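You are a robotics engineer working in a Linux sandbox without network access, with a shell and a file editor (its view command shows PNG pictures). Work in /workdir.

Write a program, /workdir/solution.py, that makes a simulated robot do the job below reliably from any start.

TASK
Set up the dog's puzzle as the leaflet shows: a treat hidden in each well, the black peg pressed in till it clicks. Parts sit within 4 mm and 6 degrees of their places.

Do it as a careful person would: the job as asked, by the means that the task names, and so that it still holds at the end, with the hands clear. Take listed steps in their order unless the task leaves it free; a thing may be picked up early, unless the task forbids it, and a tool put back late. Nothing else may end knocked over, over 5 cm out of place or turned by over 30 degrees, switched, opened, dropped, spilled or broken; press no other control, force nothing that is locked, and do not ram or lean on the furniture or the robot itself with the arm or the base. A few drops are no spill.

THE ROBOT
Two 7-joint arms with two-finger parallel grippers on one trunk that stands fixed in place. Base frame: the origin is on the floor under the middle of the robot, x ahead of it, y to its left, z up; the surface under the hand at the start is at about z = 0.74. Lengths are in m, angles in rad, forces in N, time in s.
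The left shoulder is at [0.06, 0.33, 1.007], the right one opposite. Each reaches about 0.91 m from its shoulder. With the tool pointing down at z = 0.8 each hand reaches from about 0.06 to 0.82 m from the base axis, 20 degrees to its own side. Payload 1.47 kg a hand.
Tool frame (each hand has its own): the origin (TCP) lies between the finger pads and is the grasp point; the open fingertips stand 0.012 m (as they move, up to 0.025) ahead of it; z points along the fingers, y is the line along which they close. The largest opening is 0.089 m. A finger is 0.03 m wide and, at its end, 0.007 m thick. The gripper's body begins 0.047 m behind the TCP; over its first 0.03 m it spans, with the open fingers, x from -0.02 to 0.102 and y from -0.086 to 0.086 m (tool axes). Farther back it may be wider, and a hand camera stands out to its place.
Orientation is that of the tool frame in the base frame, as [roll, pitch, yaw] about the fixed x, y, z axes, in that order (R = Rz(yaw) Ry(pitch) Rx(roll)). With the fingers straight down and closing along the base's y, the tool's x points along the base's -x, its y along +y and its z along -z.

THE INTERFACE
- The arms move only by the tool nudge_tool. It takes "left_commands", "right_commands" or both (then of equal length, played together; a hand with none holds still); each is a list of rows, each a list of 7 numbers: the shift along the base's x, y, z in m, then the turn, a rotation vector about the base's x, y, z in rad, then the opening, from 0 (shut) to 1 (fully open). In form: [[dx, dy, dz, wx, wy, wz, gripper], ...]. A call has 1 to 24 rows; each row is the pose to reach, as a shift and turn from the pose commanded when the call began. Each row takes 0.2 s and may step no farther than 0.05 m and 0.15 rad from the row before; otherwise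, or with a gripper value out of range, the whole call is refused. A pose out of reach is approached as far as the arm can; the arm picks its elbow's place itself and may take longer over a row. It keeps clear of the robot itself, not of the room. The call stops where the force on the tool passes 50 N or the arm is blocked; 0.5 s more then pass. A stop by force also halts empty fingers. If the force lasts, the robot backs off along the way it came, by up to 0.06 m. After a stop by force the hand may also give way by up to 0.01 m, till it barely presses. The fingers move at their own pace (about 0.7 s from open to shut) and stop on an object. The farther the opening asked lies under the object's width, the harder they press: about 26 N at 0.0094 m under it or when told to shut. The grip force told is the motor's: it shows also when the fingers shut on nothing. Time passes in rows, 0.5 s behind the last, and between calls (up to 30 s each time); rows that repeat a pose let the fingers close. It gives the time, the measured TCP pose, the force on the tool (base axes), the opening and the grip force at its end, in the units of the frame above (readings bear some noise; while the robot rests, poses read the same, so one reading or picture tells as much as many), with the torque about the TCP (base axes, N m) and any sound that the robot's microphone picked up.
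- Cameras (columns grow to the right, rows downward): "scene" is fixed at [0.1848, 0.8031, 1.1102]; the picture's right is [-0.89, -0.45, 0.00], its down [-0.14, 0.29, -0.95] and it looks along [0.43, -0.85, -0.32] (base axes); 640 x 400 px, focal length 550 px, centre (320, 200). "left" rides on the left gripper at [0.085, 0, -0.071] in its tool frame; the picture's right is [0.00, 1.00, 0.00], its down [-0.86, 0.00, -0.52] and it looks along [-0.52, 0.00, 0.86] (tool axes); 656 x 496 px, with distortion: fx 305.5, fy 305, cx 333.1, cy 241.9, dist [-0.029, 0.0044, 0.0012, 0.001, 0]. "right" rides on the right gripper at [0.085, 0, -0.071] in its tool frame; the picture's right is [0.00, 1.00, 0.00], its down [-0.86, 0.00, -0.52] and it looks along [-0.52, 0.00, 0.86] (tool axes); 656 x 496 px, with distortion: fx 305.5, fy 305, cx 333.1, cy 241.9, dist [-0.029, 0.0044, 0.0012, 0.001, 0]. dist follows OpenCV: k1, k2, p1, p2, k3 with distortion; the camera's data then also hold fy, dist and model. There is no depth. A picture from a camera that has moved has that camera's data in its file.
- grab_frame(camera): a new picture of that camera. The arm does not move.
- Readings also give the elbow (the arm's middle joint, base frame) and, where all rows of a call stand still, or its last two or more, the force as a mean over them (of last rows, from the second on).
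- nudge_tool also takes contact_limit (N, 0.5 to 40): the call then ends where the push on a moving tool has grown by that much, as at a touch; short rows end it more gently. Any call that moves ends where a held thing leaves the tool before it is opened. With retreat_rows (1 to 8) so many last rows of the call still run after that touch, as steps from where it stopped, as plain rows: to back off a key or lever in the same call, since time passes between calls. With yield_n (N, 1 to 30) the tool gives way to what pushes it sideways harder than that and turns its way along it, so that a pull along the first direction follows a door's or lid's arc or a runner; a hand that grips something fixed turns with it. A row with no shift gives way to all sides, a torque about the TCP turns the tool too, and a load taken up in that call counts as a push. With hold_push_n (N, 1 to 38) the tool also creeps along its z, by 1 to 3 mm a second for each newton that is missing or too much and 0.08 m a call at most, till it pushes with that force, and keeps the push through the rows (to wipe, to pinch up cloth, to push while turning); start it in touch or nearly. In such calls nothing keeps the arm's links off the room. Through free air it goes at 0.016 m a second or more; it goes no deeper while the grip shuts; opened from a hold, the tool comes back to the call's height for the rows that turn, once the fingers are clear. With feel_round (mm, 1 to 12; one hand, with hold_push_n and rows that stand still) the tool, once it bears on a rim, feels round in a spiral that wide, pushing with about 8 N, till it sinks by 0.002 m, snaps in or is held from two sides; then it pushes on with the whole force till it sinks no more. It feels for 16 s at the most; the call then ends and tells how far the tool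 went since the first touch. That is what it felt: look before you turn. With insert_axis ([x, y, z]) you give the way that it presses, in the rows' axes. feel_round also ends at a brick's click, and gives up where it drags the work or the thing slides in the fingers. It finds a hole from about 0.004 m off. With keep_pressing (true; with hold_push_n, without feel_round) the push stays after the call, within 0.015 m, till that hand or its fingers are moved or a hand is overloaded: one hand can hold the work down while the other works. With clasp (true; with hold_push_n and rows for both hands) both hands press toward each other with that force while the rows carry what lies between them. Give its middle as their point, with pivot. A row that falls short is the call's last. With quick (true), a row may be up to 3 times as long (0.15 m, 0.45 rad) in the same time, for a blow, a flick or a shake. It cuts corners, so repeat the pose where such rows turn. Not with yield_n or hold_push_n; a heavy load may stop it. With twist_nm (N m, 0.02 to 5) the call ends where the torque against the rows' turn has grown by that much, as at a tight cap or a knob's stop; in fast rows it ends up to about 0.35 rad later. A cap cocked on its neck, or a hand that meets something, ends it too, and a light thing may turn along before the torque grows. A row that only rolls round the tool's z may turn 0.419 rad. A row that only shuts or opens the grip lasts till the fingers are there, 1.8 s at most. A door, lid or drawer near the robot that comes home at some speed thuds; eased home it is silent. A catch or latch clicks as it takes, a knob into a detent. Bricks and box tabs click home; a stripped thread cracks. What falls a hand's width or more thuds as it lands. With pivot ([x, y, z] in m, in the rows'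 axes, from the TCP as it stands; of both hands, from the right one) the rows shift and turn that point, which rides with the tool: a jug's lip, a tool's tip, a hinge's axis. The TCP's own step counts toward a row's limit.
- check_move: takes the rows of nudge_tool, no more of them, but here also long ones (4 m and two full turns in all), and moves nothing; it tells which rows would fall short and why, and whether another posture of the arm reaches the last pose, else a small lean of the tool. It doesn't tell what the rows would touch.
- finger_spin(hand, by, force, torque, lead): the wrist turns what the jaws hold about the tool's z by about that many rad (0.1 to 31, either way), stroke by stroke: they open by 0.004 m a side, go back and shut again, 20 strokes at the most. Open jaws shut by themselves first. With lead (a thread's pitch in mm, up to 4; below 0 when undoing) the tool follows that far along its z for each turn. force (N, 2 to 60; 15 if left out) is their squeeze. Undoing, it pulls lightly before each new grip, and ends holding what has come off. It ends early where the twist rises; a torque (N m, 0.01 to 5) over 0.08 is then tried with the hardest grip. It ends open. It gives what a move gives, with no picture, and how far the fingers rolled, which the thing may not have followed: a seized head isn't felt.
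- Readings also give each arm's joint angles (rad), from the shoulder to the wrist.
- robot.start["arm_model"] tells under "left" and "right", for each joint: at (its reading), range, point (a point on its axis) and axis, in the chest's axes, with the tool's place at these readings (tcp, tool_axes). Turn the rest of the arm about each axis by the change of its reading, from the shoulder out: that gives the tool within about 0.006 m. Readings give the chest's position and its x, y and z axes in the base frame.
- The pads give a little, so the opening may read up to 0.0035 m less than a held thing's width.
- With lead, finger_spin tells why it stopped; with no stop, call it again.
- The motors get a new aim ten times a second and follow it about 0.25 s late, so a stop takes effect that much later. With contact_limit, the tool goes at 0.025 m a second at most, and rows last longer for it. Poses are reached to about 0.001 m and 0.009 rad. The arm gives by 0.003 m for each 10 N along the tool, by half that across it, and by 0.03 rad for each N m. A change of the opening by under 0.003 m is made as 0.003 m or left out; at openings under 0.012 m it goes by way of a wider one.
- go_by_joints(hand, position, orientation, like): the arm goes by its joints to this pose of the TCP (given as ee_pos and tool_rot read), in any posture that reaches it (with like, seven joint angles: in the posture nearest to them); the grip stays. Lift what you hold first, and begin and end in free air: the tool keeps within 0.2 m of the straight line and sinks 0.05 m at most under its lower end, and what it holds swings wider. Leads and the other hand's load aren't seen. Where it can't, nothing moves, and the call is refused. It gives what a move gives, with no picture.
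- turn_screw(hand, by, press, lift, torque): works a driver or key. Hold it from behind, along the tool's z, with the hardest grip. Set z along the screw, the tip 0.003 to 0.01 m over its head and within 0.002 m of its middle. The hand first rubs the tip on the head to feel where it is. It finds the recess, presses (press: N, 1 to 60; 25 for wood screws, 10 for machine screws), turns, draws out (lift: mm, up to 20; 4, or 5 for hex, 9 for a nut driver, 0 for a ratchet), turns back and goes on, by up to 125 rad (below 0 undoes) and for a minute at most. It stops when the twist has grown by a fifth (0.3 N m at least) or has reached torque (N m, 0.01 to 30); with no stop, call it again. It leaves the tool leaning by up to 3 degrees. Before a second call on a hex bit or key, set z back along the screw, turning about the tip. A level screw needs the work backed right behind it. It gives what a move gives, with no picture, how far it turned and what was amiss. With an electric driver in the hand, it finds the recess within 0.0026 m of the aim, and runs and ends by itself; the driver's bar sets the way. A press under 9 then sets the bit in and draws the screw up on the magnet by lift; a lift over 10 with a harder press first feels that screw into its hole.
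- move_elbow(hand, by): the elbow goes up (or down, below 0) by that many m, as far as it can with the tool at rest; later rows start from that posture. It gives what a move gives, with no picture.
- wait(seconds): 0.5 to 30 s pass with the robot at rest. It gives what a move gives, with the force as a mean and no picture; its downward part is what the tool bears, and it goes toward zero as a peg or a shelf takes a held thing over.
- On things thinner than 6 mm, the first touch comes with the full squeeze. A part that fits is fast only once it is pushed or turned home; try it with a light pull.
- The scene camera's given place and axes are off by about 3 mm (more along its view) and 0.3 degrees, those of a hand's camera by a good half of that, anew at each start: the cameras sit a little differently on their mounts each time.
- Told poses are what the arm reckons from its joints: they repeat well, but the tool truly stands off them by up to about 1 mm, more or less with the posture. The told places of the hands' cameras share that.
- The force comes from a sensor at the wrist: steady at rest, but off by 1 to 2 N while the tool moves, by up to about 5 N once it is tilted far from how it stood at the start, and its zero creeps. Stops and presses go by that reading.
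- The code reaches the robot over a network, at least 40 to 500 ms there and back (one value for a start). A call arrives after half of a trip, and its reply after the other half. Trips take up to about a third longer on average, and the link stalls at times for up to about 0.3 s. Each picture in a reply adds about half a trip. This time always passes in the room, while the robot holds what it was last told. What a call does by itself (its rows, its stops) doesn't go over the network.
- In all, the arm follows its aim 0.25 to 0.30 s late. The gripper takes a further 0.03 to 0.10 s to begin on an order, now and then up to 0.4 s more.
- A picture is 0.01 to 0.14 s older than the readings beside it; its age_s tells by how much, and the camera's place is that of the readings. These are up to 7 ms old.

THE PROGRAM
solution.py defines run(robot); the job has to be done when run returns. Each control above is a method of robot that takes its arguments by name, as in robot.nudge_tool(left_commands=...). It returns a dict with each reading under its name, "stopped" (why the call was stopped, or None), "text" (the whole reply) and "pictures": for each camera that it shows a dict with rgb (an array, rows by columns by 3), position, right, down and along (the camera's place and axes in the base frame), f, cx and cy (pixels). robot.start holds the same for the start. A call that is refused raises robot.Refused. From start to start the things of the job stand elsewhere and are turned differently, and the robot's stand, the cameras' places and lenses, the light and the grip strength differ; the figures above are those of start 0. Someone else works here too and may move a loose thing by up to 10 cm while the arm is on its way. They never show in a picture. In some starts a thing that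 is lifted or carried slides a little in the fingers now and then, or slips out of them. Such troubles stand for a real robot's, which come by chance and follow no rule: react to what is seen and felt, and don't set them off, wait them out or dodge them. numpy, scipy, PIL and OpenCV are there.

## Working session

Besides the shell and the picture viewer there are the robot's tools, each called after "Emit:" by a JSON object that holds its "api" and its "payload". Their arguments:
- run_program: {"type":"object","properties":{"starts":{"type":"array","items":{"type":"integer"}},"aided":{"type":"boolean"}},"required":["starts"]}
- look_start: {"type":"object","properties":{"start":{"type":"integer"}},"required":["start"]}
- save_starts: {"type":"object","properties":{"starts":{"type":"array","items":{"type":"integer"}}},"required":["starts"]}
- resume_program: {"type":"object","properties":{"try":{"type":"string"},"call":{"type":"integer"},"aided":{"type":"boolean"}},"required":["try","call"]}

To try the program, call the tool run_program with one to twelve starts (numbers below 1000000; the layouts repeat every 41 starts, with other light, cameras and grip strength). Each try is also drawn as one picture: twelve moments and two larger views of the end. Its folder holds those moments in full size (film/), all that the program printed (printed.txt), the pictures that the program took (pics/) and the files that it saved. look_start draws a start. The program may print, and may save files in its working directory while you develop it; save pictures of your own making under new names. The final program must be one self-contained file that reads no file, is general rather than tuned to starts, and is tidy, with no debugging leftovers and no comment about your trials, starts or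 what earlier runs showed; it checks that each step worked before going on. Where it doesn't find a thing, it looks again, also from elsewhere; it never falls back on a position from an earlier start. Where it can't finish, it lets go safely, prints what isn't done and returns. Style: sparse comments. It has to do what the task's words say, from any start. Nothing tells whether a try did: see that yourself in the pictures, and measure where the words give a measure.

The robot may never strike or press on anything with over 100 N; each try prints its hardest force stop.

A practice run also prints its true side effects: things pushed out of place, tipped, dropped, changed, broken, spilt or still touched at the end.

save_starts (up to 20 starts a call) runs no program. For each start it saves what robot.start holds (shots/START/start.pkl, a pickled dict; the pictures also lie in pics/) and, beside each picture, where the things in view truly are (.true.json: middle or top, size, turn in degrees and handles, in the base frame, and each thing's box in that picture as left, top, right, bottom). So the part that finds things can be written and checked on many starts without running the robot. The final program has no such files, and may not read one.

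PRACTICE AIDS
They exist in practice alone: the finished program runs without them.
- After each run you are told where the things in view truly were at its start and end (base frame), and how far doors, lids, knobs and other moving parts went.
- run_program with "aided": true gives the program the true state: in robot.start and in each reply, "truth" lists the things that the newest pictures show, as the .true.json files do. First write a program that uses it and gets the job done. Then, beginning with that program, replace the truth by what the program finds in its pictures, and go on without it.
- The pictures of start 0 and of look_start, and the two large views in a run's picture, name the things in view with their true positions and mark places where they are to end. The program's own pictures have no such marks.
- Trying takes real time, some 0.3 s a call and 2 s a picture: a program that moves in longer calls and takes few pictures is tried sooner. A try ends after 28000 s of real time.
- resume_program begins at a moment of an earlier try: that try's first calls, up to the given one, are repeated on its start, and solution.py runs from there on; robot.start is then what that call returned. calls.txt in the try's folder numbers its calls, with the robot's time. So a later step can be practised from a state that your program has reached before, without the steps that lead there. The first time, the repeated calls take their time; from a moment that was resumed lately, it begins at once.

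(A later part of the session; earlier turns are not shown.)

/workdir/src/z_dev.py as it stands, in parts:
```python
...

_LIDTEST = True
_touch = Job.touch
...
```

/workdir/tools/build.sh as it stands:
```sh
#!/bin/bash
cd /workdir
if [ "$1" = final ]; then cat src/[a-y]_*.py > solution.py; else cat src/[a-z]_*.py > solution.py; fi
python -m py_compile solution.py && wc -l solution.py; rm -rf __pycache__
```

Emit:
{"api": "run_program", "payload": {"starts": [35,301,302,303,304,305,306,307], "aided": true}}

```text
start 35: the program ran to its end; ended at 430 s after 183 calls; force stops 0; side effects: none; picture: runs/034_start35/film.png
truly, at the start (base frame, m): puzzle board middle [0.483, -0.038, 0.763], turned 167.0 degrees; dog treat middle [0.61, 0.278, 0.752], turned -101.0 degrees; dog treat middle [0.613, 0.233, 0.752], turned -94.0 degrees; dog treat middle [0.616, 0.188, 0.752], turned -87.0 degrees; dog treat middle [0.656, 0.281, 0.752], turned -80.0 degrees; dog treat middle [0.659, 0.236, 0.752], turned -73.0 degrees; dog treat middle [0.662, 0.191, 0.752], turned -66.0 degrees; blue lid middle [0.468, 0.146, 0.759], turned -138.0 degrees; red lid middle [0.76, 0.015, 0.759], turned -10.0 degrees; yellow lid middle [0.759, 0.31, 0.759], turned 4.0 degrees; orange slider middle [0.807, -0.315, 0.757], turned -20.0 degrees; purple slider middle [0.608, -0.506, 0.757], turned -144.0 degrees; green slider middle [0.569, -0.412, 0.757], turned 101.0 degrees; locking peg middle [0.738, -0.251, 0.75], turned -76.0 degrees; peg block middle [0.707, -0.323, 0.749], turned -90.0 degrees
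truly, at the end (base frame, m): puzzle board middle [0.483, -0.038, 0.763], turned 167.0 degrees; dog treat middle [0.61, 0.278, 0.752], turned -101.0 degrees; dog treat middle [0.613, 0.233, 0.752], turned -94.0 degrees; dog treat middle [0.616, 0.188, 0.752], turned -87.0 degrees; dog treat middle [0.656, 0.281, 0.752], turned -80.0 degrees; dog treat middle [0.659, 0.236, 0.752], turned -73.0 degrees; dog treat middle [0.662, 0.191, 0.752], turned -66.0 degrees; blue lid middle [0.401, 0.033, 0.784], turned -149.0 degrees; red lid middle [0.587, -0.011, 0.784], turned 23.0 degrees; yellow lid middle [0.494, 0.01, 0.784], turned -28.0 degrees; orange slider middle [0.532, -0.094, 0.789], turned -13.0 degrees; purple slider middle [0.482, -0.083, 0.789], turned -13.0 degrees; green slider middle [0.581, -0.106, 0.789], turned 167.0 degrees; locking peg middle [0.738, -0.251, 0.75], turned -76.0 degrees; treat dish middle [0.636, 0.234, 0.746], turned -86.0 degrees; peg block middle [0.707, -0.323, 0.749], turned -90.0 degrees
#94 Trying again: the purple slider is not where it was
#123 DEV lid drop blue lid 0.0 0.027
#129 Trying again: the blue lid slipped out of the fingers
#144 DEV lid drop yellow lid 0.0015 0.025
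#150 Trying again: the yellow lid slipped out of the fingers
#164 DEV lid drop red lid 0.005 0.029
#170 Trying again: the red lid slipped out of the fingers
#183 The puzzle is set up.
#183 real 641 cpu 42

start 301: the program ran to its end; ended at 365 s after 185 calls; force stops 0; side effects: none; picture: runs/034_start301/film.png
truly, at the start (base frame, m): puzzle board middle [0.57, -0.17, 0.763], turned -95.0 degrees; dog treat middle [0.691, 0.186, 0.752], turned -107.0 degrees; dog treat middle [0.69, 0.141, 0.752], turned -100.0 degrees; dog treat middle [0.689, 0.096, 0.752], turned -93.0 degrees; dog treat middle [0.737, 0.185, 0.752], turned -86.0 degrees; dog treat middle [0.736, 0.14, 0.752], turned -79.0 degrees; dog treat middle [0.735, 0.095, 0.752], turned -72.0 degrees; blue lid middle [0.878, 0.178, 0.759], turned 20.0 degrees; red lid middle [0.582, 0.052, 0.759], turned 3.0 degrees; yellow lid middle [0.419, 0.25, 0.759], turned 168.0 degrees; orange slider middle [0.732, -0.322, 0.757], turned -61.0 degrees; purple slider middle [0.827, -0.436, 0.757], turned 36.0 degrees; green slider middle [0.477, -0.479, 0.757], turned 61.0 degrees; locking peg middle [0.775, -0.115, 0.75], turned 96.0 degrees; cup lid middle [0.597, 0.707, 0.747], turned -90.0 degrees; grounds cup middle [0.587, 0.807, 0.774], turned -90.0 degrees
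truly, at the end (base frame, m): puzzle board middle [0.57, -0.17, 0.763], turned -95.0 degrees; dog treat middle [0.691, 0.186, 0.752], turned -107.0 degrees; dog treat middle [0.69, 0.141, 0.752], turned -100.0 degrees; dog treat middle [0.689, 0.096, 0.752], turned -93.0 degrees; dog treat middle [0.737, 0.185, 0.752], turned -86.0 degrees; dog treat middle [0.736, 0.14, 0.752], turned -79.0 degrees; dog treat middle [0.735, 0.095, 0.752], turned -72.0 degrees; blue lid middle [0.513, -0.259, 0.784], turned -76.0 degrees; red lid middle [0.528, -0.071, 0.784], turned -18.0 degrees; yellow lid middle [0.521, -0.166, 0.784], turned 130.0 degrees; orange slider middle [0.62, -0.113, 0.789], turned -95.0 degrees; purple slider middle [0.615, -0.164, 0.789], turned 85.0 degrees; green slider middle [0.625, -0.063, 0.789], turned 85.0 degrees; locking peg middle [0.775, -0.115, 0.75], turned 96.0 degrees; peg block middle [0.707, -0.423, 0.749], turned -90.0 degrees
#123 DEV lid drop blue lid 0.0 0.029
#129 Trying again: the blue lid slipped out of the fingers
#144 DEV lid drop yellow lid 0.008 0.018
#150 Trying again: the yellow lid slipped out of the fingers
#164 DEV lid drop red lid 0.0 0.019
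#170 Trying again: the red lid slipped out of the fingers
#185 The puzzle is set up.
#185 real 566 cpu 38

start 302: the program ran to its end; ended at 347 s after 173 calls; force stops 0; side effects: none; picture: runs/034_start302/film.png
truly, at the start (base frame, m): puzzle board middle [0.592, 0.018, 0.763], turned 5.0 degrees; dog treat middle [0.629, 0.3, 0.752], turned -105.0 degrees; dog treat middle [0.629, 0.255, 0.752], turned -98.0 degrees; dog treat middle [0.629, 0.21, 0.752], turned -91.0 degrees; dog treat middle [0.675, 0.3, 0.752], turned -84.0 degrees; dog treat middle [0.675, 0.255, 0.752], turned -77.0 degrees; dog treat middle [0.675, 0.21, 0.752], turned -70.0 degrees; blue lid middle [0.807, 0.305, 0.759], turned -67.0 degrees; red lid middle [0.555, 0.416, 0.759], turned 113.0 degrees; yellow lid middle [0.495, 0.294, 0.759], turned 62.0 degrees; orange slider middle [0.577, -0.149, 0.757], turned 124.0 degrees; purple slider middle [0.701, -0.194, 0.757], turned 107.0 degrees; green slider middle [0.616, -0.328, 0.757], turned 167.0 degrees; locking peg middle [0.477, -0.477, 0.75], turned -179.0 degrees; treat dish middle [0.652, 0.255, 0.746], turned -90.0 degrees
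truly, at the end (base frame, m): puzzle board middle [0.592, 0.018, 0.763], turned 5.0 degrees; dog treat middle [0.629, 0.255, 0.752], turned -98.0 degrees; dog treat middle [0.629, 0.21, 0.752], turned -91.0 degrees; dog treat middle [0.675, 0.3, 0.752], turned -84.0 degrees; dog treat middle [0.675, 0.255, 0.752], turned -77.0 degrees; dog treat middle [0.675, 0.21, 0.752], turned -70.0 degrees; blue lid middle [0.691, -0.025, 0.784], turned -102.0 degrees; red lid middle [0.502, -0.04, 0.784], turned 54.0 degrees; yellow lid middle [0.597, -0.032, 0.784], turned 46.0 degrees; orange slider middle [0.53, 0.059, 0.789], turned 5.0 degrees; purple slider middle [0.581, 0.063, 0.789], turned -175.0 degrees; green slider middle [0.48, 0.054, 0.789], turned -175.0 degrees; locking peg middle [0.477, -0.477, 0.75], turned -179.0 degrees; treat dish middle [0.652, 0.255, 0.746], turned -90.0 degrees
#112 DEV lid drop blue lid 0.005 0.021
#118 Trying again: the blue lid slipped out of the fingers
#133 DEV lid drop yellow lid 0.003 0.014
#139 Trying again: the yellow lid slipped out of the fingers
#153 DEV lid drop red lid 0.0 0.02
#159 Trying again: the red lid slipped out of the fingers
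#173 The puzzle is set up.
#173 real 542 cpu 37

start 303: the program ran to its end; ended at 385 s after 199 calls; force stops 0; side effects: none; picture: runs/034_start303/film.png
truly, at the start (base frame, m): puzzle board middle [0.517, -0.078, 0.763], turned -152.0 degrees; dog treat middle [0.67, 0.219, 0.752], turned -96.0 degrees; dog treat middle [0.677, 0.175, 0.752], turned -89.0 degrees; dog treat middle [0.684, 0.13, 0.752], turned -82.0 degrees; dog treat middle [0.716, 0.226, 0.752], turned -75.0 degrees; dog treat middle [0.723, 0.181, 0.752], turned -68.0 degrees; dog treat middle [0.729, 0.137, 0.752], turned -61.0 degrees; blue lid middle [0.758, 0.006, 0.759], turned 17.0 degrees; red lid middle [0.537, 0.138, 0.759], turned 121.0 degrees; yellow lid middle [0.81, 0.216, 0.759], turned 174.0 degrees; orange slider middle [0.787, -0.503, 0.757], turned 14.0 degrees; purple slider middle [0.547, -0.494, 0.757], turned -179.0 degrees; green slider middle [0.363, -0.325, 0.757], turned -116.0 degrees; locking peg middle [0.623, -0.324, 0.75], turned 44.0 degrees; cup lid middle [0.597, 0.757, 0.747], turned -90.0 degrees; peg block middle [0.707, -0.373, 0.749], turned -90.0 degrees
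truly, at the end (base frame, m): puzzle board middle [0.517, -0.078, 0.763], turned -152.0 degrees; dog treat middle [0.67, 0.219, 0.752], turned -96.0 degrees; dog treat middle [0.677, 0.175, 0.752], turned -89.0 degrees; dog treat middle [0.684, 0.13, 0.752], turned -82.0 degrees; dog treat middle [0.716, 0.226, 0.752], turned -75.0 degrees; dog treat middle [0.723, 0.181, 0.752], turned -68.0 degrees; dog treat middle [0.729, 0.137, 0.752], turned -61.0 degrees; blue lid middle [0.41, -0.079, 0.784], turned 18.0 degrees; red lid middle [0.576, 0.011, 0.784], turned 116.0 degrees; yellow lid middle [0.493, -0.034, 0.784], turned 105.0 degrees; orange slider middle [0.591, -0.09, 0.789], turned 28.0 degrees; purple slider middle [0.546, -0.114, 0.789], turned -152.0 degrees; green slider middle [0.635, -0.066, 0.789], turned -152.0 degrees; locking peg middle [0.623, -0.324, 0.75], turned 44.0 degrees; peg block middle [0.707, -0.373, 0.749], turned -90.0 degrees
#137 DEV lid drop blue lid 0.0015 0.027
#143 Trying again: the blue lid slipped out of the fingers
#157 DEV lid drop yellow lid 0.003 0.029
#163 Trying again: the yellow lid slipped out of the fingers
#177 DEV lid drop red lid 0.0015 0.011
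#183 Trying again: the red lid slipped out of the fingers
#199 The puzzle is set up.
#199 real 621 cpu 43

start 304: the program ran to its end; ended at 453 s after 189 calls; force stops 0; side effects: none; picture: runs/034_start304/film.png
truly, at the start (base frame, m): puzzle board middle [0.479, -0.097, 0.763], turned -103.0 degrees; dog treat middle [0.629, 0.275, 0.752], turned -80.0 degrees; dog treat middle [0.648, 0.234, 0.752], turned -73.0 degrees; dog treat middle [0.667, 0.193, 0.752], turned -66.0 degrees; dog treat middle [0.671, 0.294, 0.752], turned -59.0 degrees; dog treat middle [0.69, 0.253, 0.752], turned -52.0 degrees; dog treat middle [0.709, 0.212, 0.752], turned -45.0 degrees; blue lid middle [0.667, 0.057, 0.759], turned 180.0 degrees; red lid middle [0.528, 0.179, 0.759], turned 61.0 degrees; yellow lid middle [0.433, 0.357, 0.759], turned 63.0 degrees; orange slider middle [0.804, -0.472, 0.757], turned -176.0 degrees; purple slider middle [0.874, -0.227, 0.757], turned 86.0 degrees; green slider middle [0.713, -0.403, 0.757], turned -172.0 degrees; locking peg middle [0.657, -0.122, 0.75], turned 60.0 degrees; peg block middle [0.707, -0.323, 0.749], turned -90.0 degrees
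truly, at the end (base frame, m): puzzle board middle [0.478, -0.097, 0.763], turned -104.0 degrees; dog treat middle [0.629, 0.275, 0.752], turned -80.0 degrees; dog treat middle [0.648, 0.234, 0.752], turned -73.0 degrees; dog treat middle [0.667, 0.193, 0.752], turned -66.0 degrees; dog treat middle [0.671, 0.294, 0.752], turned -59.0 degrees; dog treat middle [0.69, 0.253, 0.752], turned -52.0 degrees; dog treat middle [0.709, 0.212, 0.752], turned -45.0 degrees; blue lid middle [0.407, -0.178, 0.784], turned 151.0 degrees; red lid middle [0.452, 0.007, 0.784], turned 38.0 degrees; yellow lid middle [0.43, -0.086, 0.784], turned 10.0 degrees; orange slider middle [0.535, -0.05, 0.789], turned -104.0 degrees; purple slider middle [0.524, -0.099, 0.789], turned -104.0 degrees; green slider middle [0.547, 0.0, 0.789], turned -104.0 degrees; locking peg middle [0.657, -0.122, 0.75], turned 60.0 degrees; peg block middle [0.707, -0.323, 0.749], turned -90.0 degrees
#34 Trying again: the green slider is not where it was
#127 DEV lid drop blue lid 0.0015 0.02
#133 Trying again: the blue lid slipped out of the fingers
#147 DEV lid drop yellow lid 0.003 0.03
#153 Trying again: the yellow lid slipped out of the fingers
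#167 DEV lid drop red lid 0.003 0.019
#173 Trying again: the red lid slipped out of the fingers
#189 The puzzle is set up.
#189 real 663 cpu 45

start 305: the program ran to its end; ended at 493 s after 243 calls; force stops 0; side effects: none; picture: runs/034_start305/film.png
truly, at the start (base frame, m): puzzle board middle [0.573, -0.019, 0.763], turned 21.0 degrees; dog treat middle [0.686, 0.279, 0.752], turned -113.0 degrees; dog treat middle [0.679, 0.235, 0.752], turned -106.0 degrees; dog treat middle [0.673, 0.19, 0.752], turned -99.0 degrees; dog treat middle [0.731, 0.273, 0.752], turned -92.0 degrees; dog treat middle [0.725, 0.228, 0.752], turned -85.0 degrees; dog treat middle [0.718, 0.184, 0.752], turned -78.0 degrees; blue lid middle [0.528, 0.233, 0.759], turned 64.0 degrees; red lid middle [0.893, 0.314, 0.759], turned -158.0 degrees; yellow lid middle [0.743, 0.383, 0.759], turned 121.0 degrees; orange slider middle [0.809, -0.251, 0.757], turned -70.0 degrees; purple slider middle [0.624, -0.33, 0.757], turned 5.0 degrees; green slider middle [0.603, -0.484, 0.757], turned -123.0 degrees; locking peg middle [0.704, -0.207, 0.75], turned 44.0 degrees; cup lid middle [0.597, 0.807, 0.747], turned -90.0 degrees; peg block middle [0.707, -0.323, 0.749], turned -90.0 degrees
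truly, at the end (base frame, m): puzzle board middle [0.573, -0.019, 0.763], turned 21.0 degrees; dog treat middle [0.686, 0.279, 0.752], turned -113.0 degrees; dog treat middle [0.679, 0.235, 0.752], turned -106.0 degrees; dog treat middle [0.673, 0.19, 0.752], turned -99.0 degrees; dog treat middle [0.731, 0.273, 0.752], turned -92.0 degrees; dog treat middle [0.725, 0.228, 0.752], turned -85.0 degrees; dog treat middle [0.718, 0.184, 0.752], turned -78.0 degrees; blue lid middle [0.679, -0.031, 0.784], turned -63.0 degrees; red lid middle [0.502, -0.1, 0.784], turned 114.0 degrees; yellow lid middle [0.591, -0.065, 0.784], turned 73.0 degrees; orange slider middle [0.501, 0.002, 0.789], turned 22.0 degrees; purple slider middle [0.548, 0.021, 0.789], turned 21.0 degrees; green slider middle [0.453, -0.018, 0.789], turned -159.0 degrees; locking peg middle [0.704, -0.207, 0.75], turned 44.0 degrees; peg block middle [0.707, -0.323, 0.749], turned -90.0 degrees
#109 Trying again: the blue lid is not where it was
#126 DEV lid drop blue lid 0.008 0.011
#132 Trying again: the blue lid slipped out of the fingers
#174 DEV lid drop yellow lid 0.005 0.02
#180 Trying again: the yellow lid slipped out of the fingers
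#195 DEV lid drop red lid 0.0015 0.028
#201 Trying again: the red lid slipped out of the fingers
#243 The puzzle is set up.
#243 real 815 cpu 71

start 306: the program ran to its end; ended at 377 s after 181 calls; force stops 0; side effects: none; picture: runs/034_start306/film.png
truly, at the start (base frame, m): puzzle board middle [0.582, 0.003, 0.763], turned -21.0 degrees; dog treat middle [0.64, 0.285, 0.752], turned -84.0 degrees; dog treat middle [0.656, 0.243, 0.752], turned -77.0 degrees; dog treat middle [0.673, 0.201, 0.752], turned -70.0 degrees; dog treat middle [0.683, 0.302, 0.752], turned -63.0 degrees; dog treat middle [0.699, 0.26, 0.752], turned -56.0 degrees; dog treat middle [0.716, 0.218, 0.752], turned -49.0 degrees; blue lid middle [0.525, 0.204, 0.759], turned -92.0 degrees; red lid middle [0.546, 0.323, 0.759], turned -136.0 degrees; yellow lid middle [0.908, 0.279, 0.759], turned 8.0 degrees; orange slider middle [0.675, -0.392, 0.757], turned 67.0 degrees; purple slider middle [0.477, -0.288, 0.757], turned 63.0 degrees; green slider middle [0.518, -0.388, 0.757], turned -134.0 degrees; locking peg middle [0.605, -0.184, 0.75], turned 7.0 degrees; peg block middle [0.707, -0.273, 0.749], turned -90.0 degrees
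truly, at the end (base frame, m): puzzle board middle [0.582, 0.003, 0.763], turned -21.0 degrees; dog treat middle [0.64, 0.285, 0.752], turned -84.0 degrees; dog treat middle [0.656, 0.243, 0.752], turned -77.0 degrees; dog treat middle [0.673, 0.201, 0.752], turned -70.0 degrees; dog treat middle [0.683, 0.302, 0.752], turned -63.0 degrees; dog treat middle [0.699, 0.26, 0.752], turned -56.0 degrees; dog treat middle [0.716, 0.218, 0.752], turned -49.0 degrees; blue lid middle [0.653, -0.078, 0.784], turned -96.0 degrees; red lid middle [0.476, -0.01, 0.784], turned 178.0 degrees; yellow lid middle [0.565, -0.044, 0.784], turned -96.0 degrees; orange slider middle [0.544, 0.066, 0.789], turned 158.0 degrees; purple slider middle [0.592, 0.048, 0.789], turned 159.0 degrees; green slider middle [0.496, 0.085, 0.789], turned -21.0 degrees; locking peg middle [0.605, -0.184, 0.75], turned 7.0 degrees
#118 DEV lid drop blue lid 0.0 0.017
#124 Trying again: the blue lid slipped out of the fingers
#138 DEV lid drop yellow lid 0.005 0.017
#144 Trying again: the yellow lid slipped out of the fingers
#159 DEV lid drop red lid 0.0 0.013
#165 Trying again: the red lid slipped out of the fingers
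#181 The puzzle is set up.
#181 real 609 cpu 41

start 307: the program ran to its end; ended at 498 s after 265 calls; force stops 0; side effects: none; picture: runs/034_start307/film.png
truly, at the start (base frame, m): puzzle board middle [0.598, -0.054, 0.763], turned -97.0 degrees; dog treat middle [0.761, 0.287, 0.752], turned -129.0 degrees; dog treat middle [0.743, 0.246, 0.752], turned -122.0 degrees; dog treat middle [0.725, 0.205, 0.752], turned -115.0 degrees; dog treat middle [0.804, 0.269, 0.752], turned -108.0 degrees; dog treat middle [0.785, 0.227, 0.752], turned -101.0 degrees; dog treat middle [0.767, 0.186, 0.752], turned -94.0 degrees; blue lid middle [0.507, 0.181, 0.759], turned 121.0 degrees; red lid middle [0.607, 0.285, 0.759], turned -42.0 degrees; yellow lid middle [0.517, 0.398, 0.759], turned 143.0 degrees; orange slider middle [0.727, -0.502, 0.757], turned -19.0 degrees; purple slider middle [0.487, -0.394, 0.757], turned -54.0 degrees; green slider middle [0.637, -0.431, 0.757], turned -53.0 degrees; locking peg middle [0.748, -0.276, 0.75], turned -74.0 degrees
truly, at the end (base frame, m): puzzle board middle [0.598, -0.054, 0.763], turned -97.0 degrees; dog treat middle [0.761, 0.287, 0.752], turned -129.0 degrees; dog treat middle [0.743, 0.246, 0.752], turned -122.0 degrees; dog treat middle [0.725, 0.205, 0.752], turned -115.0 degrees; dog treat middle [0.804, 0.269, 0.752], turned -108.0 degrees; dog treat middle [0.785, 0.227, 0.752], turned -101.0 degrees; dog treat middle [0.767, 0.186, 0.752], turned -94.0 degrees; blue lid middle [0.536, -0.142, 0.784], turned 86.0 degrees; red lid middle [0.56, 0.047, 0.784], turned -53.0 degrees; yellow lid middle [0.549, -0.048, 0.784], turned 96.0 degrees; orange slider middle [0.651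, 0.0, 0.789], turned 83.0 degrees; purple slider middle [0.644, -0.051, 0.789], turned -98.0 degrees; green slider middle [0.657, 0.05, 0.789], turned -97.0 degrees; locking peg middle [0.748, -0.276, 0.75], turned -74.0 degrees
#32 Trying again: the green slider is not where it was
#50 Trying again: the green slider slipped out of the fingers
#120 Trying again: the purple slider is not where it was
#149 DEV lid drop blue lid 0.008 0.027
#155 Trying again: the blue lid slipped out of the fingers
#198 DEV lid drop yellow lid 0.008 0.016
#204 Trying again: the yellow lid slipped out of the fingers
#244 DEV lid drop red lid 0.003 0.017
#250 Trying again: the red lid slipped out of the fingers
#265 The puzzle is set up.
#265 real 818 cpu 67
```

```bash
cd /workdir; for d in runs/034_*; do echo $d; grep -h "DEV lid\|TOUCH\|seated [TF]\|examine" $d/log.txt | cut -c1-150; done; grep -h "touch<seated" runs/034_*/log.txt | grep contact | cut -c1-100 | head -30
```

```text
runs/034_start301
DEV lid drop blue lid 0.0 0.029
    TOUCH 0.1 tilt 0.19
    seated True blue lid [ 512.71 -259.86  784.69] yaw -94.9 lean 0.0 | err [-0.29 -0.86  0.69] yaw -76.0 tilt 0
DEV lid drop yellow lid 0.008 0.018
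    TOUCH 0.3 tilt -0.00
    seated True yellow lid [ 520.57 -165.34  784.39] yaw -94.9 lean 0.0 | err [-0.43  0.66  0.39] yaw 130.0 tilt 0
DEV lid drop red lid 0.0 0.019
    TOUCH 0.7 tilt -0.00
    seated True red lid [528.92 -71.09 784.18] yaw -94.9 lean 0.0 | err [ 0.92 -0.09  0.18] yaw -18.0 tilt 0
runs/034_start302
DEV lid drop blue lid 0.005 0.021
    TOUCH 0.4 tilt 0.18
    seated True blue lid [691.72 -24.19 784.53] yaw 4.7 lean 0.0 | err [0.72 0.81 0.53] yaw -102.0 tilt 0
DEV lid drop yellow lid 0.003 0.014
    TOUCH 0.4 tilt 0.00
    seated True yellow lid [596.94 -31.66 784.35] yaw 4.7 lean 0.0 | err [-0.06  0.34  0.35] yaw 46.0 tilt 0
DEV lid drop red lid 0.0 0.02
    TOUCH 0.1 tilt 0.00
    seated True red lid [502.52 -39.51 784.52] yaw 4.7 lean 0.0 | err [0.52 0.49 0.52] yaw 54.0 tilt 0
runs/034_start303
DEV lid drop blue lid 0.0015 0.027
    TOUCH 0.2 tilt -0.00
    seated True blue lid [410.37 -79.41 784.41] yaw -151.7 lean 0.0 | err [ 0.37 -0.41  0.41] yaw 18.0 tilt 0
DEV lid drop yellow lid 0.003 0.029
    TOUCH 0.2 tilt -0.00
    seated True yellow lid [493.72 -34.75 784.46] yaw -151.6 lean 0.1 | err [ 0.72 -0.75  0.46] yaw 105.0 tilt 0
DEV lid drop red lid 0.0015 0.011
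    TOUCH 0.1 tilt -0.00
    seated True red lid [577.36  10.36 784.68] yaw -151.6 lean 0.0 | err [ 1.36 -0.64  0.68] yaw 116.0 tilt 0
runs/034_start304
#38 t102 r view_of<examine  [ 761.2 -388.7  864.2] F [-0.2, -0.1, 0.7] op 89.0/0  
#39 LOOK 15 right view_of<examine
#40 t106 r view_of<examine  [ 714.1 -389.7  853.6] F [0.1, 0.0, 0.5] op 89.0/0  
#41 LOOK 16 right view_of<examine
#42 t111 r view_of<examine  [ 760.  -397.4  864.1] F [-0.3, -0.2, 0.5] op 89.0/0  
#43 LOOK 17 right view_of<examine
    examine True [0.83] green slider [ 763.39 -392.75  757.89] yaw 25.2 lean 0.0 | err [0.39 0.25 0.89] yaw -155.0 tilt 0
DEV lid drop blue lid 0.0015 0.02
    TOUCH 0.3 tilt -0.00
    seated True blue lid [ 406.91 -177.32  784.73] yaw -103.7 lean 0.0 | err [-0.09  0.68  0.73] yaw 151.0 tilt 0
DEV lid drop yellow lid 0.003 0.03
    TOUCH 0.5 tilt 0.00
    seated True yellow lid [429.22 -85.07 784.51] yaw -103.6 lean 0.0 | err [-0.78  0.93  0.51] yaw 10.0 tilt 0
DEV lid drop red lid 0.003 0.019
    TOUCH 0.2 tilt 0.00
    seated True red lid [451.32   7.08 784.69] yaw -103.7 lean 0.0 | err [-0.68  0.08  0.69] yaw 38.0 tilt 0
runs/034_start305
    seated False blue lid [526.93 233.36 759.02] yaw 2.9 lean 0.0 | err [-76.07  43.36   0.02] yaw 60.0 tilt 0
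#113 t232 l view_of<examine  [601.2 168.  861.6] F [-0.6, 1.2, 0.1] op 88.4/0  
#114 LOOK 27 left view_of<examine
#115 t236 l view_of<examine  [574.9 198.2 860.7] F [-0.8, 0.2, 0.3] op 88.4/0  
#116 LOOK 28 left view_of<examine
#117 t240 l view_of<examine  [612.5 212.1 861.9] F [-0.4, -0.3, 0.5] op 88.4/0  
#118 LOOK 29 left view_of<examine
    examine True [0.89] blue lid [602.79 190.39 758.86] yaw -3.9 lean 0.0 | err [-0.21  0.39 -0.14] yaw 60.0 tilt 0
DEV lid drop blue lid 0.008 0.011
    TOUCH 6.5 tilt -0.01
    seated False blue lid [678.64 -31.41 784.21] yaw 21.4 lean 0.0 | err [-3.36 -2.41 -5.79] yaw 50.0 tilt 15
#143 t293 r view_of<examine  [678.7 -26.5 896.4] F [0.2, -0.1, -0.4] op 88.8/0  
#144 LOOK 34 right view_of<examine
#145 t297 r view_of<examine  [638.1 -50.5 885.4] F [0.1, 0.2, -1.0] op 88.8/0  
#146 LOOK 35 right view_of<examine
#147 t301 r view_of<examine  [672.6  -7.6 893.7] F [0.5, -0.4, 0.0] op 88.8/0  
#148 LOOK 36 right view_of<examine
    examine True [0.91] blue lid [681.69 -30.18 789.38] yaw -11.8 lean 15.7 | err [-0.31 -1.18 -0.62] yaw 50.0 tilt 15
DEV lid drop yellow lid 0.005 0.02
    TOUCH -0.0 tilt -0.00
    seated True yellow lid [590.6  -64.76 784.34] yaw 21.4 lean 0.0 | err [-0.4   0.24  0.34] yaw 73.0 tilt 0
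DEV lid drop red lid 0.0015 0.028
    TOUCH 6.7 tilt -0.00
    seated False red lid [502.12 -99.73 784.44] yaw 21.5 lean 0.0 | err [-2.88  0.27 -5.56] yaw 124.0 tilt 16
#214 t441 r view_of<examine  [ 522.  -117.3  894.4] F [0.2, 0.1, -0.6] op 88.8/0  
#215 LOOK 47 right view_of<examine
#216 t445 r view_of<examine  [ 481.6 -113.   892.3] F [0.4, 0.1, -0.6] op 88.8/0  
#217 LOOK 48 right view_of<examine
#218 t449 r view_of<examine  [500.7 -76.5 894.2] F [0.4, -0.8, -0.1] op 88.8/0  
#219 LOOK 49 right view_of<examine
    examine True [0.84] red lid [ 504.89 -100.7   789.86] yaw 72.1 lean 16.7 | err [-0.11 -0.7  -0.14] yaw 124.0 tilt 16
runs/034_start306
DEV lid drop blue lid 0.0 0.017
    TOUCH -0.1 tilt 0.18
    seated True blue lid [652.04 -77.54 784.38] yaw -21.2 lean 0.0 | err [-0.96  0.46  0.38] yaw -96.0 tilt 0
DEV lid drop yellow lid 0.005 0.017
    TOUCH 0.2 tilt 0.00
    seated True yellow lid [563.92 -43.19 784.22] yaw -21.2 lean 0.0 | err [-1.08  0.81  0.22] yaw -96.0 tilt 0
DEV lid drop red lid 0.0 0.013
    TOUCH 0.0 tilt -0.01
    seated True red lid [475.    -9.18 784.36] yaw -21.2 lean 0.0 | err [-1.    0.82  0.36] yaw 178.0 tilt 0
runs/034_start307
#36 t76 r view_of<examine  [ 581.3 -420.3  861.7] F [-0.1, -0.2, 0.1] op 88.9/0  [ 0.22  0.44 -0.55  1.83  0.5   1.1   0.86]
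#38 LOOK 13 right view_of<examine
#39 t81 r view_of<examine  [ 552.2 -395.6  861.4] F [-0.1, -0.4, -0.1] op 88.9/0  
#40 LOOK 14 right view_of<examine
#41 t85 r view_of<examine  [ 587.7 -376.3  861.9] F [0.1, -0.3, 0.0] op 88.9/0  
#42 LOOK 15 right view_of<examine
    examine True [0.94] green slider [ 573.84 -395.06  756.59] yaw 125.6 lean 0.0 | err [-0.16  0.94 -0.41] yaw -55.0 tilt 0
#53 t107 r view_of<examine  [ 621.  -271.5  861.7] F [0.1, -0.2, 0.3] op 88.5/0  
#54 LOOK 18 right view_of<examine
#55 t111 r view_of<examine  [ 585.  -254.4  861.1] F [0.2, -0.4, 0.0] op 88.5/0  
#56 LOOK 19 right view_of<examine
#57 t114 r view_of<examine  [ 615.4 -226.7  862.3] F [0.1, -0.4, 0.0] op 88.5/0  
#58 LOOK 20 right view_of<examine
    examine True [0.92] green slider [ 609.93 -252.42  756.11] yaw 99.1 lean 0.0 | err [-0.07  0.58 -0.89] yaw -81.0 tilt 0
#123 t239 r view_of<examine  [ 643.  -183.   893.5] F [0.4, -0.2, 0.1] op 88.5/0  
#124 LOOK 33 right view_of<examine
#125 t243 r view_of<examine  [ 604.9 -170.5  893.6] F [0.7, -0.2, -0.3] op 88.9/0  
#126 LOOK 34 right view_of<examine
#127 t246 r view_of<examine  [ 629.7 -140.3  893.4] F [0.5, -0.3, -0.2] op 88.9/0  
#128 LOOK 35 right view_of<examine
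    examine True [0.80] purple slider [ 629.52 -162.47  789.09] yaw -97.2 lean 0.0 | err [0.52 0.53 0.09] yaw -98.0 tilt 0
DEV lid drop blue lid 0.008 0.027
    TOUCH 7.1 tilt 0.00
    seated False blue lid [ 537.06 -141.67  783.83] yaw -97.6 lean 0.0 | err [ 0.06  2.33 -6.17] yaw 92.0 tilt 14
#167 t322 r view_of<examine  [ 552.  -162.2  894.2] F [0.6, 0.0, -0.1] op 88.9/0  
#168 LOOK 42 right view_of<examine
#169 t326 r view_of<examine  [ 512.3 -153.3  892.6] F [0.6, -0.4, -0.1] op 88.9/0  [-0.15  0.03  0.52  2.31 -0.02  0.61  0.02]
#171 LOOK 43 right view_of<examine
#172 t331 r view_of<examine  [ 534.5 -119.7  893.4] F [0.6, -0.3, -0.4] op 88.9/0  
#173 LOOK 44 right view_of<examine
    examine True [0.84] blue lid [ 536.4  -143.63  789.29] yaw 0.4 lean 13.6 | err [-0.6   0.37 -0.71] yaw 92.0 tilt 14
DEV lid drop yellow lid 0.008 0.016
    TOUCH 7.6 tilt -0.01
    seated False yellow lid [548.98 -47.63 783.69] yaw -97.6 lean 0.1 | err [-3.02 -1.63 -6.31] yaw 91.0 tilt 16
#214 t411 r view_of<examine  [568.7 -62.9 893.7] F [0.5, -0.2, 0.2] op 88.9/0  
#215 LOOK 52 right view_of<examine
#216 t414 r view_of<examine  [528.9 -59.3 893. ] F [0.6, -0.4, -0.1] op 88.9/0  
#217 LOOK 53 right view_of<examine
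#218 t418 r view_of<examine  [546.8 -23.  893.9] F [0.5, -0.2, -0.4] op 88.9/0  
#219 LOOK 54 right view_of<examine
    examine True [0.89] yellow lid [551.61 -45.43 789.07] yaw -37.5 lean 16.3 | err [-0.39  0.57 -0.93] yaw 91.0 tilt 16
DEV lid drop red lid 0.003 0.017
    TOUCH 0.1 tilt -0.00
    seated True red lid [561.69  46.47 784.26] yaw -97.6 lean 0.0 | err [ 1.69 -0.53  0.26] yaw -53.0 tilt 0
runs/034_start35
#97 t243 r view_of<examine  [391.7 -69.8 894. ] F [0.1, 0.3, 0.1] op 88.8/0  
#98 LOOK 23 right view_of<examine
#99 t248 r view_of<examine  [351.4 -74.2 892.5] F [0.0, 0.6, -0.1] op 88.8/0  
#100 LOOK 24 right view_of<examine
#101 t252 r view_of<examine  [361.7 -35.3 894.6] F [0.1, 0.2, -0.6] op 88.8/0  
#102 LOOK 25 right view_of<examine
    examine True [0.74] purple slider [370.75 -57.11 789.13] yaw 166.9 lean 0.0 | err [ 0.75 -0.11  0.13] yaw -13.0 tilt 0
DEV lid drop blue lid 0.0 0.027
    TOUCH -0.2 tilt -0.00
    seated True blue lid [401.36  32.46 784.38] yaw 166.6 lean 0.0 | err [ 0.36 -0.54  0.38] yaw -149.0 tilt 0
DEV lid drop yellow lid 0.0015 0.025
    TOUCH -0.0 tilt 0.00
    seated True yellow lid [493.71  10.8  784.28] yaw 166.6 lean 0.0 | err [-0.29  0.8   0.28] yaw -28.0 tilt 0
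DEV lid drop red lid 0.005 0.029
    TOUCH -0.3 tilt 0.00
    seated True red lid [586.   -10.73 784.45] yaw 166.7 lean 0.0 | err [-1.    0.27  0.45] yaw 23.0 tilt 0
#135 t275 l touch<seated {'contact_limit': 3} [ 517.8 -266.6  830.9] F [0.3, 0.1, 0.7] op 0.0/22 {'s
#155 t313 l touch<seated {'contact_limit': 3} [ 520.8 -166.1  828.5] F [0.0, 0.1, 0.5] op 0.0/22 {'s
#175 t347 l touch<seated {'contact_limit': 3} [529.  -71.4 828.7] F [-0.1, 0.3, 0.6] op 0.0/18 {'sto
#124 t256 l touch<seated {'contact_limit': 3} [698.7 -28.3 831. ] F [0.1, 0.1, 0.6] op 0.0/22 {'stop
#144 t291 l touch<seated {'contact_limit': 3} [597.6 -31.5 828.6] F [0.1, -0.3, 0.7] op 0.0/22 {'sto
#164 t328 l touch<seated {'contact_limit': 3} [502.2 -39.6 828.4] F [0.3, -0.5, 0.4] op 0.0/23 {'sto
#148 t293 l touch<seated {'contact_limit': 3} [410.8 -79.3 828.5] F [-0.2, 0.3, 0.7] op 0.0/23 {'sto
#168 t330 l touch<seated {'contact_limit': 3} [493.8 -34.4 828.5] F [-0.5, 0.3, 0.7] op 0.0/22 {'sto
#188 t362 l touch<seated {'contact_limit': 3} [577.5  10.5 828.6] F [-0.5, 0.1, 0.4] op 0.0/22 {'sto
#138 t343 l touch<seated {'contact_limit': 3} [ 406.2 -177.5  828.8] F [0.4, 0.3, 0.7] op 0.0/18 {'s
#158 t388 l touch<seated {'contact_limit': 3} [429.1 -85.8 828.8] F [0.2, 0.4, 0.8] op 0.0/20 {'stop
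#178 t428 l touch<seated {'contact_limit': 3} [451.7   6.6 828.7] F [0.5, 0.4, 0.4] op 0.0/18 {'stop
#139 t285 r touch<seated {'contact_limit': 3} [679.1 -31.2 834.6] F [0.0, -0.1, 0.3] op 0.0/15 {'sto
#185 t372 l touch<seated {'contact_limit': 3} [591.2 -64.4 828.1] F [0.2, 0.3, 0.8] op 0.0/14 {'stop
#207 t426 l touch<seated {'contact_limit': 3} [ 502.9 -100.1  834.9] F [-0.3, 0.4, 1.1] op 0.0/14 {'
#129 t276 l touch<seated {'contact_limit': 3} [656.4 -85.1 830.4] F [-0.1, 0.0, 1.0] op 0.0/23 {'sto
#150 t317 l touch<seated {'contact_limit': 3} [563.6 -43.1 828.2] F [-0.4, -0.1, 0.5] op 0.0/23 {'st
#170 t356 l touch<seated {'contact_limit': 3} [475.2  -8.4 828.2] F [-0.1, -0.2, 0.2] op 0.0/23 {'st
#161 t307 l touch<seated {'contact_limit': 3} [ 537.1 -140.8  834.7] F [0.0, 0.1, -0.1] op 0.0/18 {'
#209 t397 l touch<seated {'contact_limit': 3} [549.2 -47.6 835.1] F [0.0, 0.3, 0.3] op 0.0/18 {'stop
#255 t479 l touch<seated {'contact_limit': 3} [561.8  46.3 828.2] F [0.3, 0.1, 0.6] op 0.0/18 {'stop
#135 t327 l touch<seated {'contact_limit': 3} [401.5  32.4 827.9] F [0.2, 0.2, 0.9] op 0.0/20 {'stop
#155 t371 l touch<seated {'contact_limit': 3} [493.5  10.8 828.1] F [0.0, 0.7, 0.6] op 0.0/21 {'stop
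#175 t413 l touch<seated {'contact_limit': 3} [586.3 -10.7 827.9] F [0.1, 0.6, 0.2] op 0.0/20 {'stop
```

```bash
cd /workdir/tools; sed -i 's/^_LIDTEST = True/_LIDTEST = False/' ../src/z_dev.py; ./build.sh final; cd ..; awk 'length>120' solution.py | wc -l; diff old/final_033.py solution.py; ls runs | sed 's/.*start//' | sort -n | uniq | tr '\n' ' '
```

```text
1847 solution.py
0
120a121
> LID_HEIGHT = 39
261a263,264
>                 if name == "yellow":        # glare turns it lemon
>                     h = np.where(h < 66, np.minimum(h, hue), h)
772a776,778
>     def tip_height(self):
>         return apply(self.tool, hand_points(0)[0])[:, 2].min()
> 
1732c1738
<             return apply(arm.tool, hand_points(0)[0])[:, 2].min() - top[2] + (PEG_LOOSE - PEG_HOME) * MM
---
>             return arm.tip_height() - top[2] + (PEG_LOOSE - PEG_HOME) * MM
1750,1751c1756,1762
<     def cover(self, lid):
<         view = self.look(self.bring(lid, Place(LID_HOMES[lid.colour], self.board)))
---
>     def seated(self, lid):
>         """Whether a lid that is in doubt sits in its well, by a look from aside and by the height of its knob."""
>         point = self.point(ROUND_WELLS[lid.colour], FLOOR)
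>         if lid.T is not None and norm(lid.centre[:2] - point[:2]) > 0.05:
>             return False
>         arm = self.handiest(point)
>         view = self.view_of(arm, point, 0.2, slant=0.4)
1753d1763
<         self.record(lid, self.board.T @ LID_HOMES[lid.colour])
1755,1756c1765,1780
<             lid.missing = True
<             raise Trouble("the %s does not sit in its ring" % lid.name)
---
>             return False
>         self.record(lid, self.board.T @ LID_HOMES[lid.colour])
>         top = apply(lid.T, LID_HEIGHT * MM * UP)
>         self.touch(arm, top)
>         lid.missing = abs(arm.tip_height() - top[2]) > 0.002
>         arm.rise(0.06)
>         return not lid.missing
> 
>     def cover(self, lid):
>         if not (lid.missing and self.seated(lid)):
>             view = self.look(self.bring(lid, Place(LID_HOMES[lid.colour], self.board)))
>             self.check_board(view)
>             self.record(lid, self.board.T @ LID_HOMES[lid.colour])
>             if not self.lid_shows(view, lid):
>                 lid.missing = True
>                 raise Trouble("the %s does not show in its ring" % lid.name)
0 1 2 3 4 5 6 7 8 9 10 11 12 13 14 15 16 17 18 19 20 21 22 23 24 25 26 27 28 29 30 31 32 33 34 35 36 37 38 39 40 41 42 43 44 45 46 47 48 49 50 51 52 53 54 55 56 57 58 59 60 61 65 70 89 96 103 104 105 107 108 109 110 143 147 151 205 206 207 208 209 210 211 212 213 214 215 217 218 219 220 221 222 223 224 226 227 228 232 301 302 303 304 305 306 307 
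```

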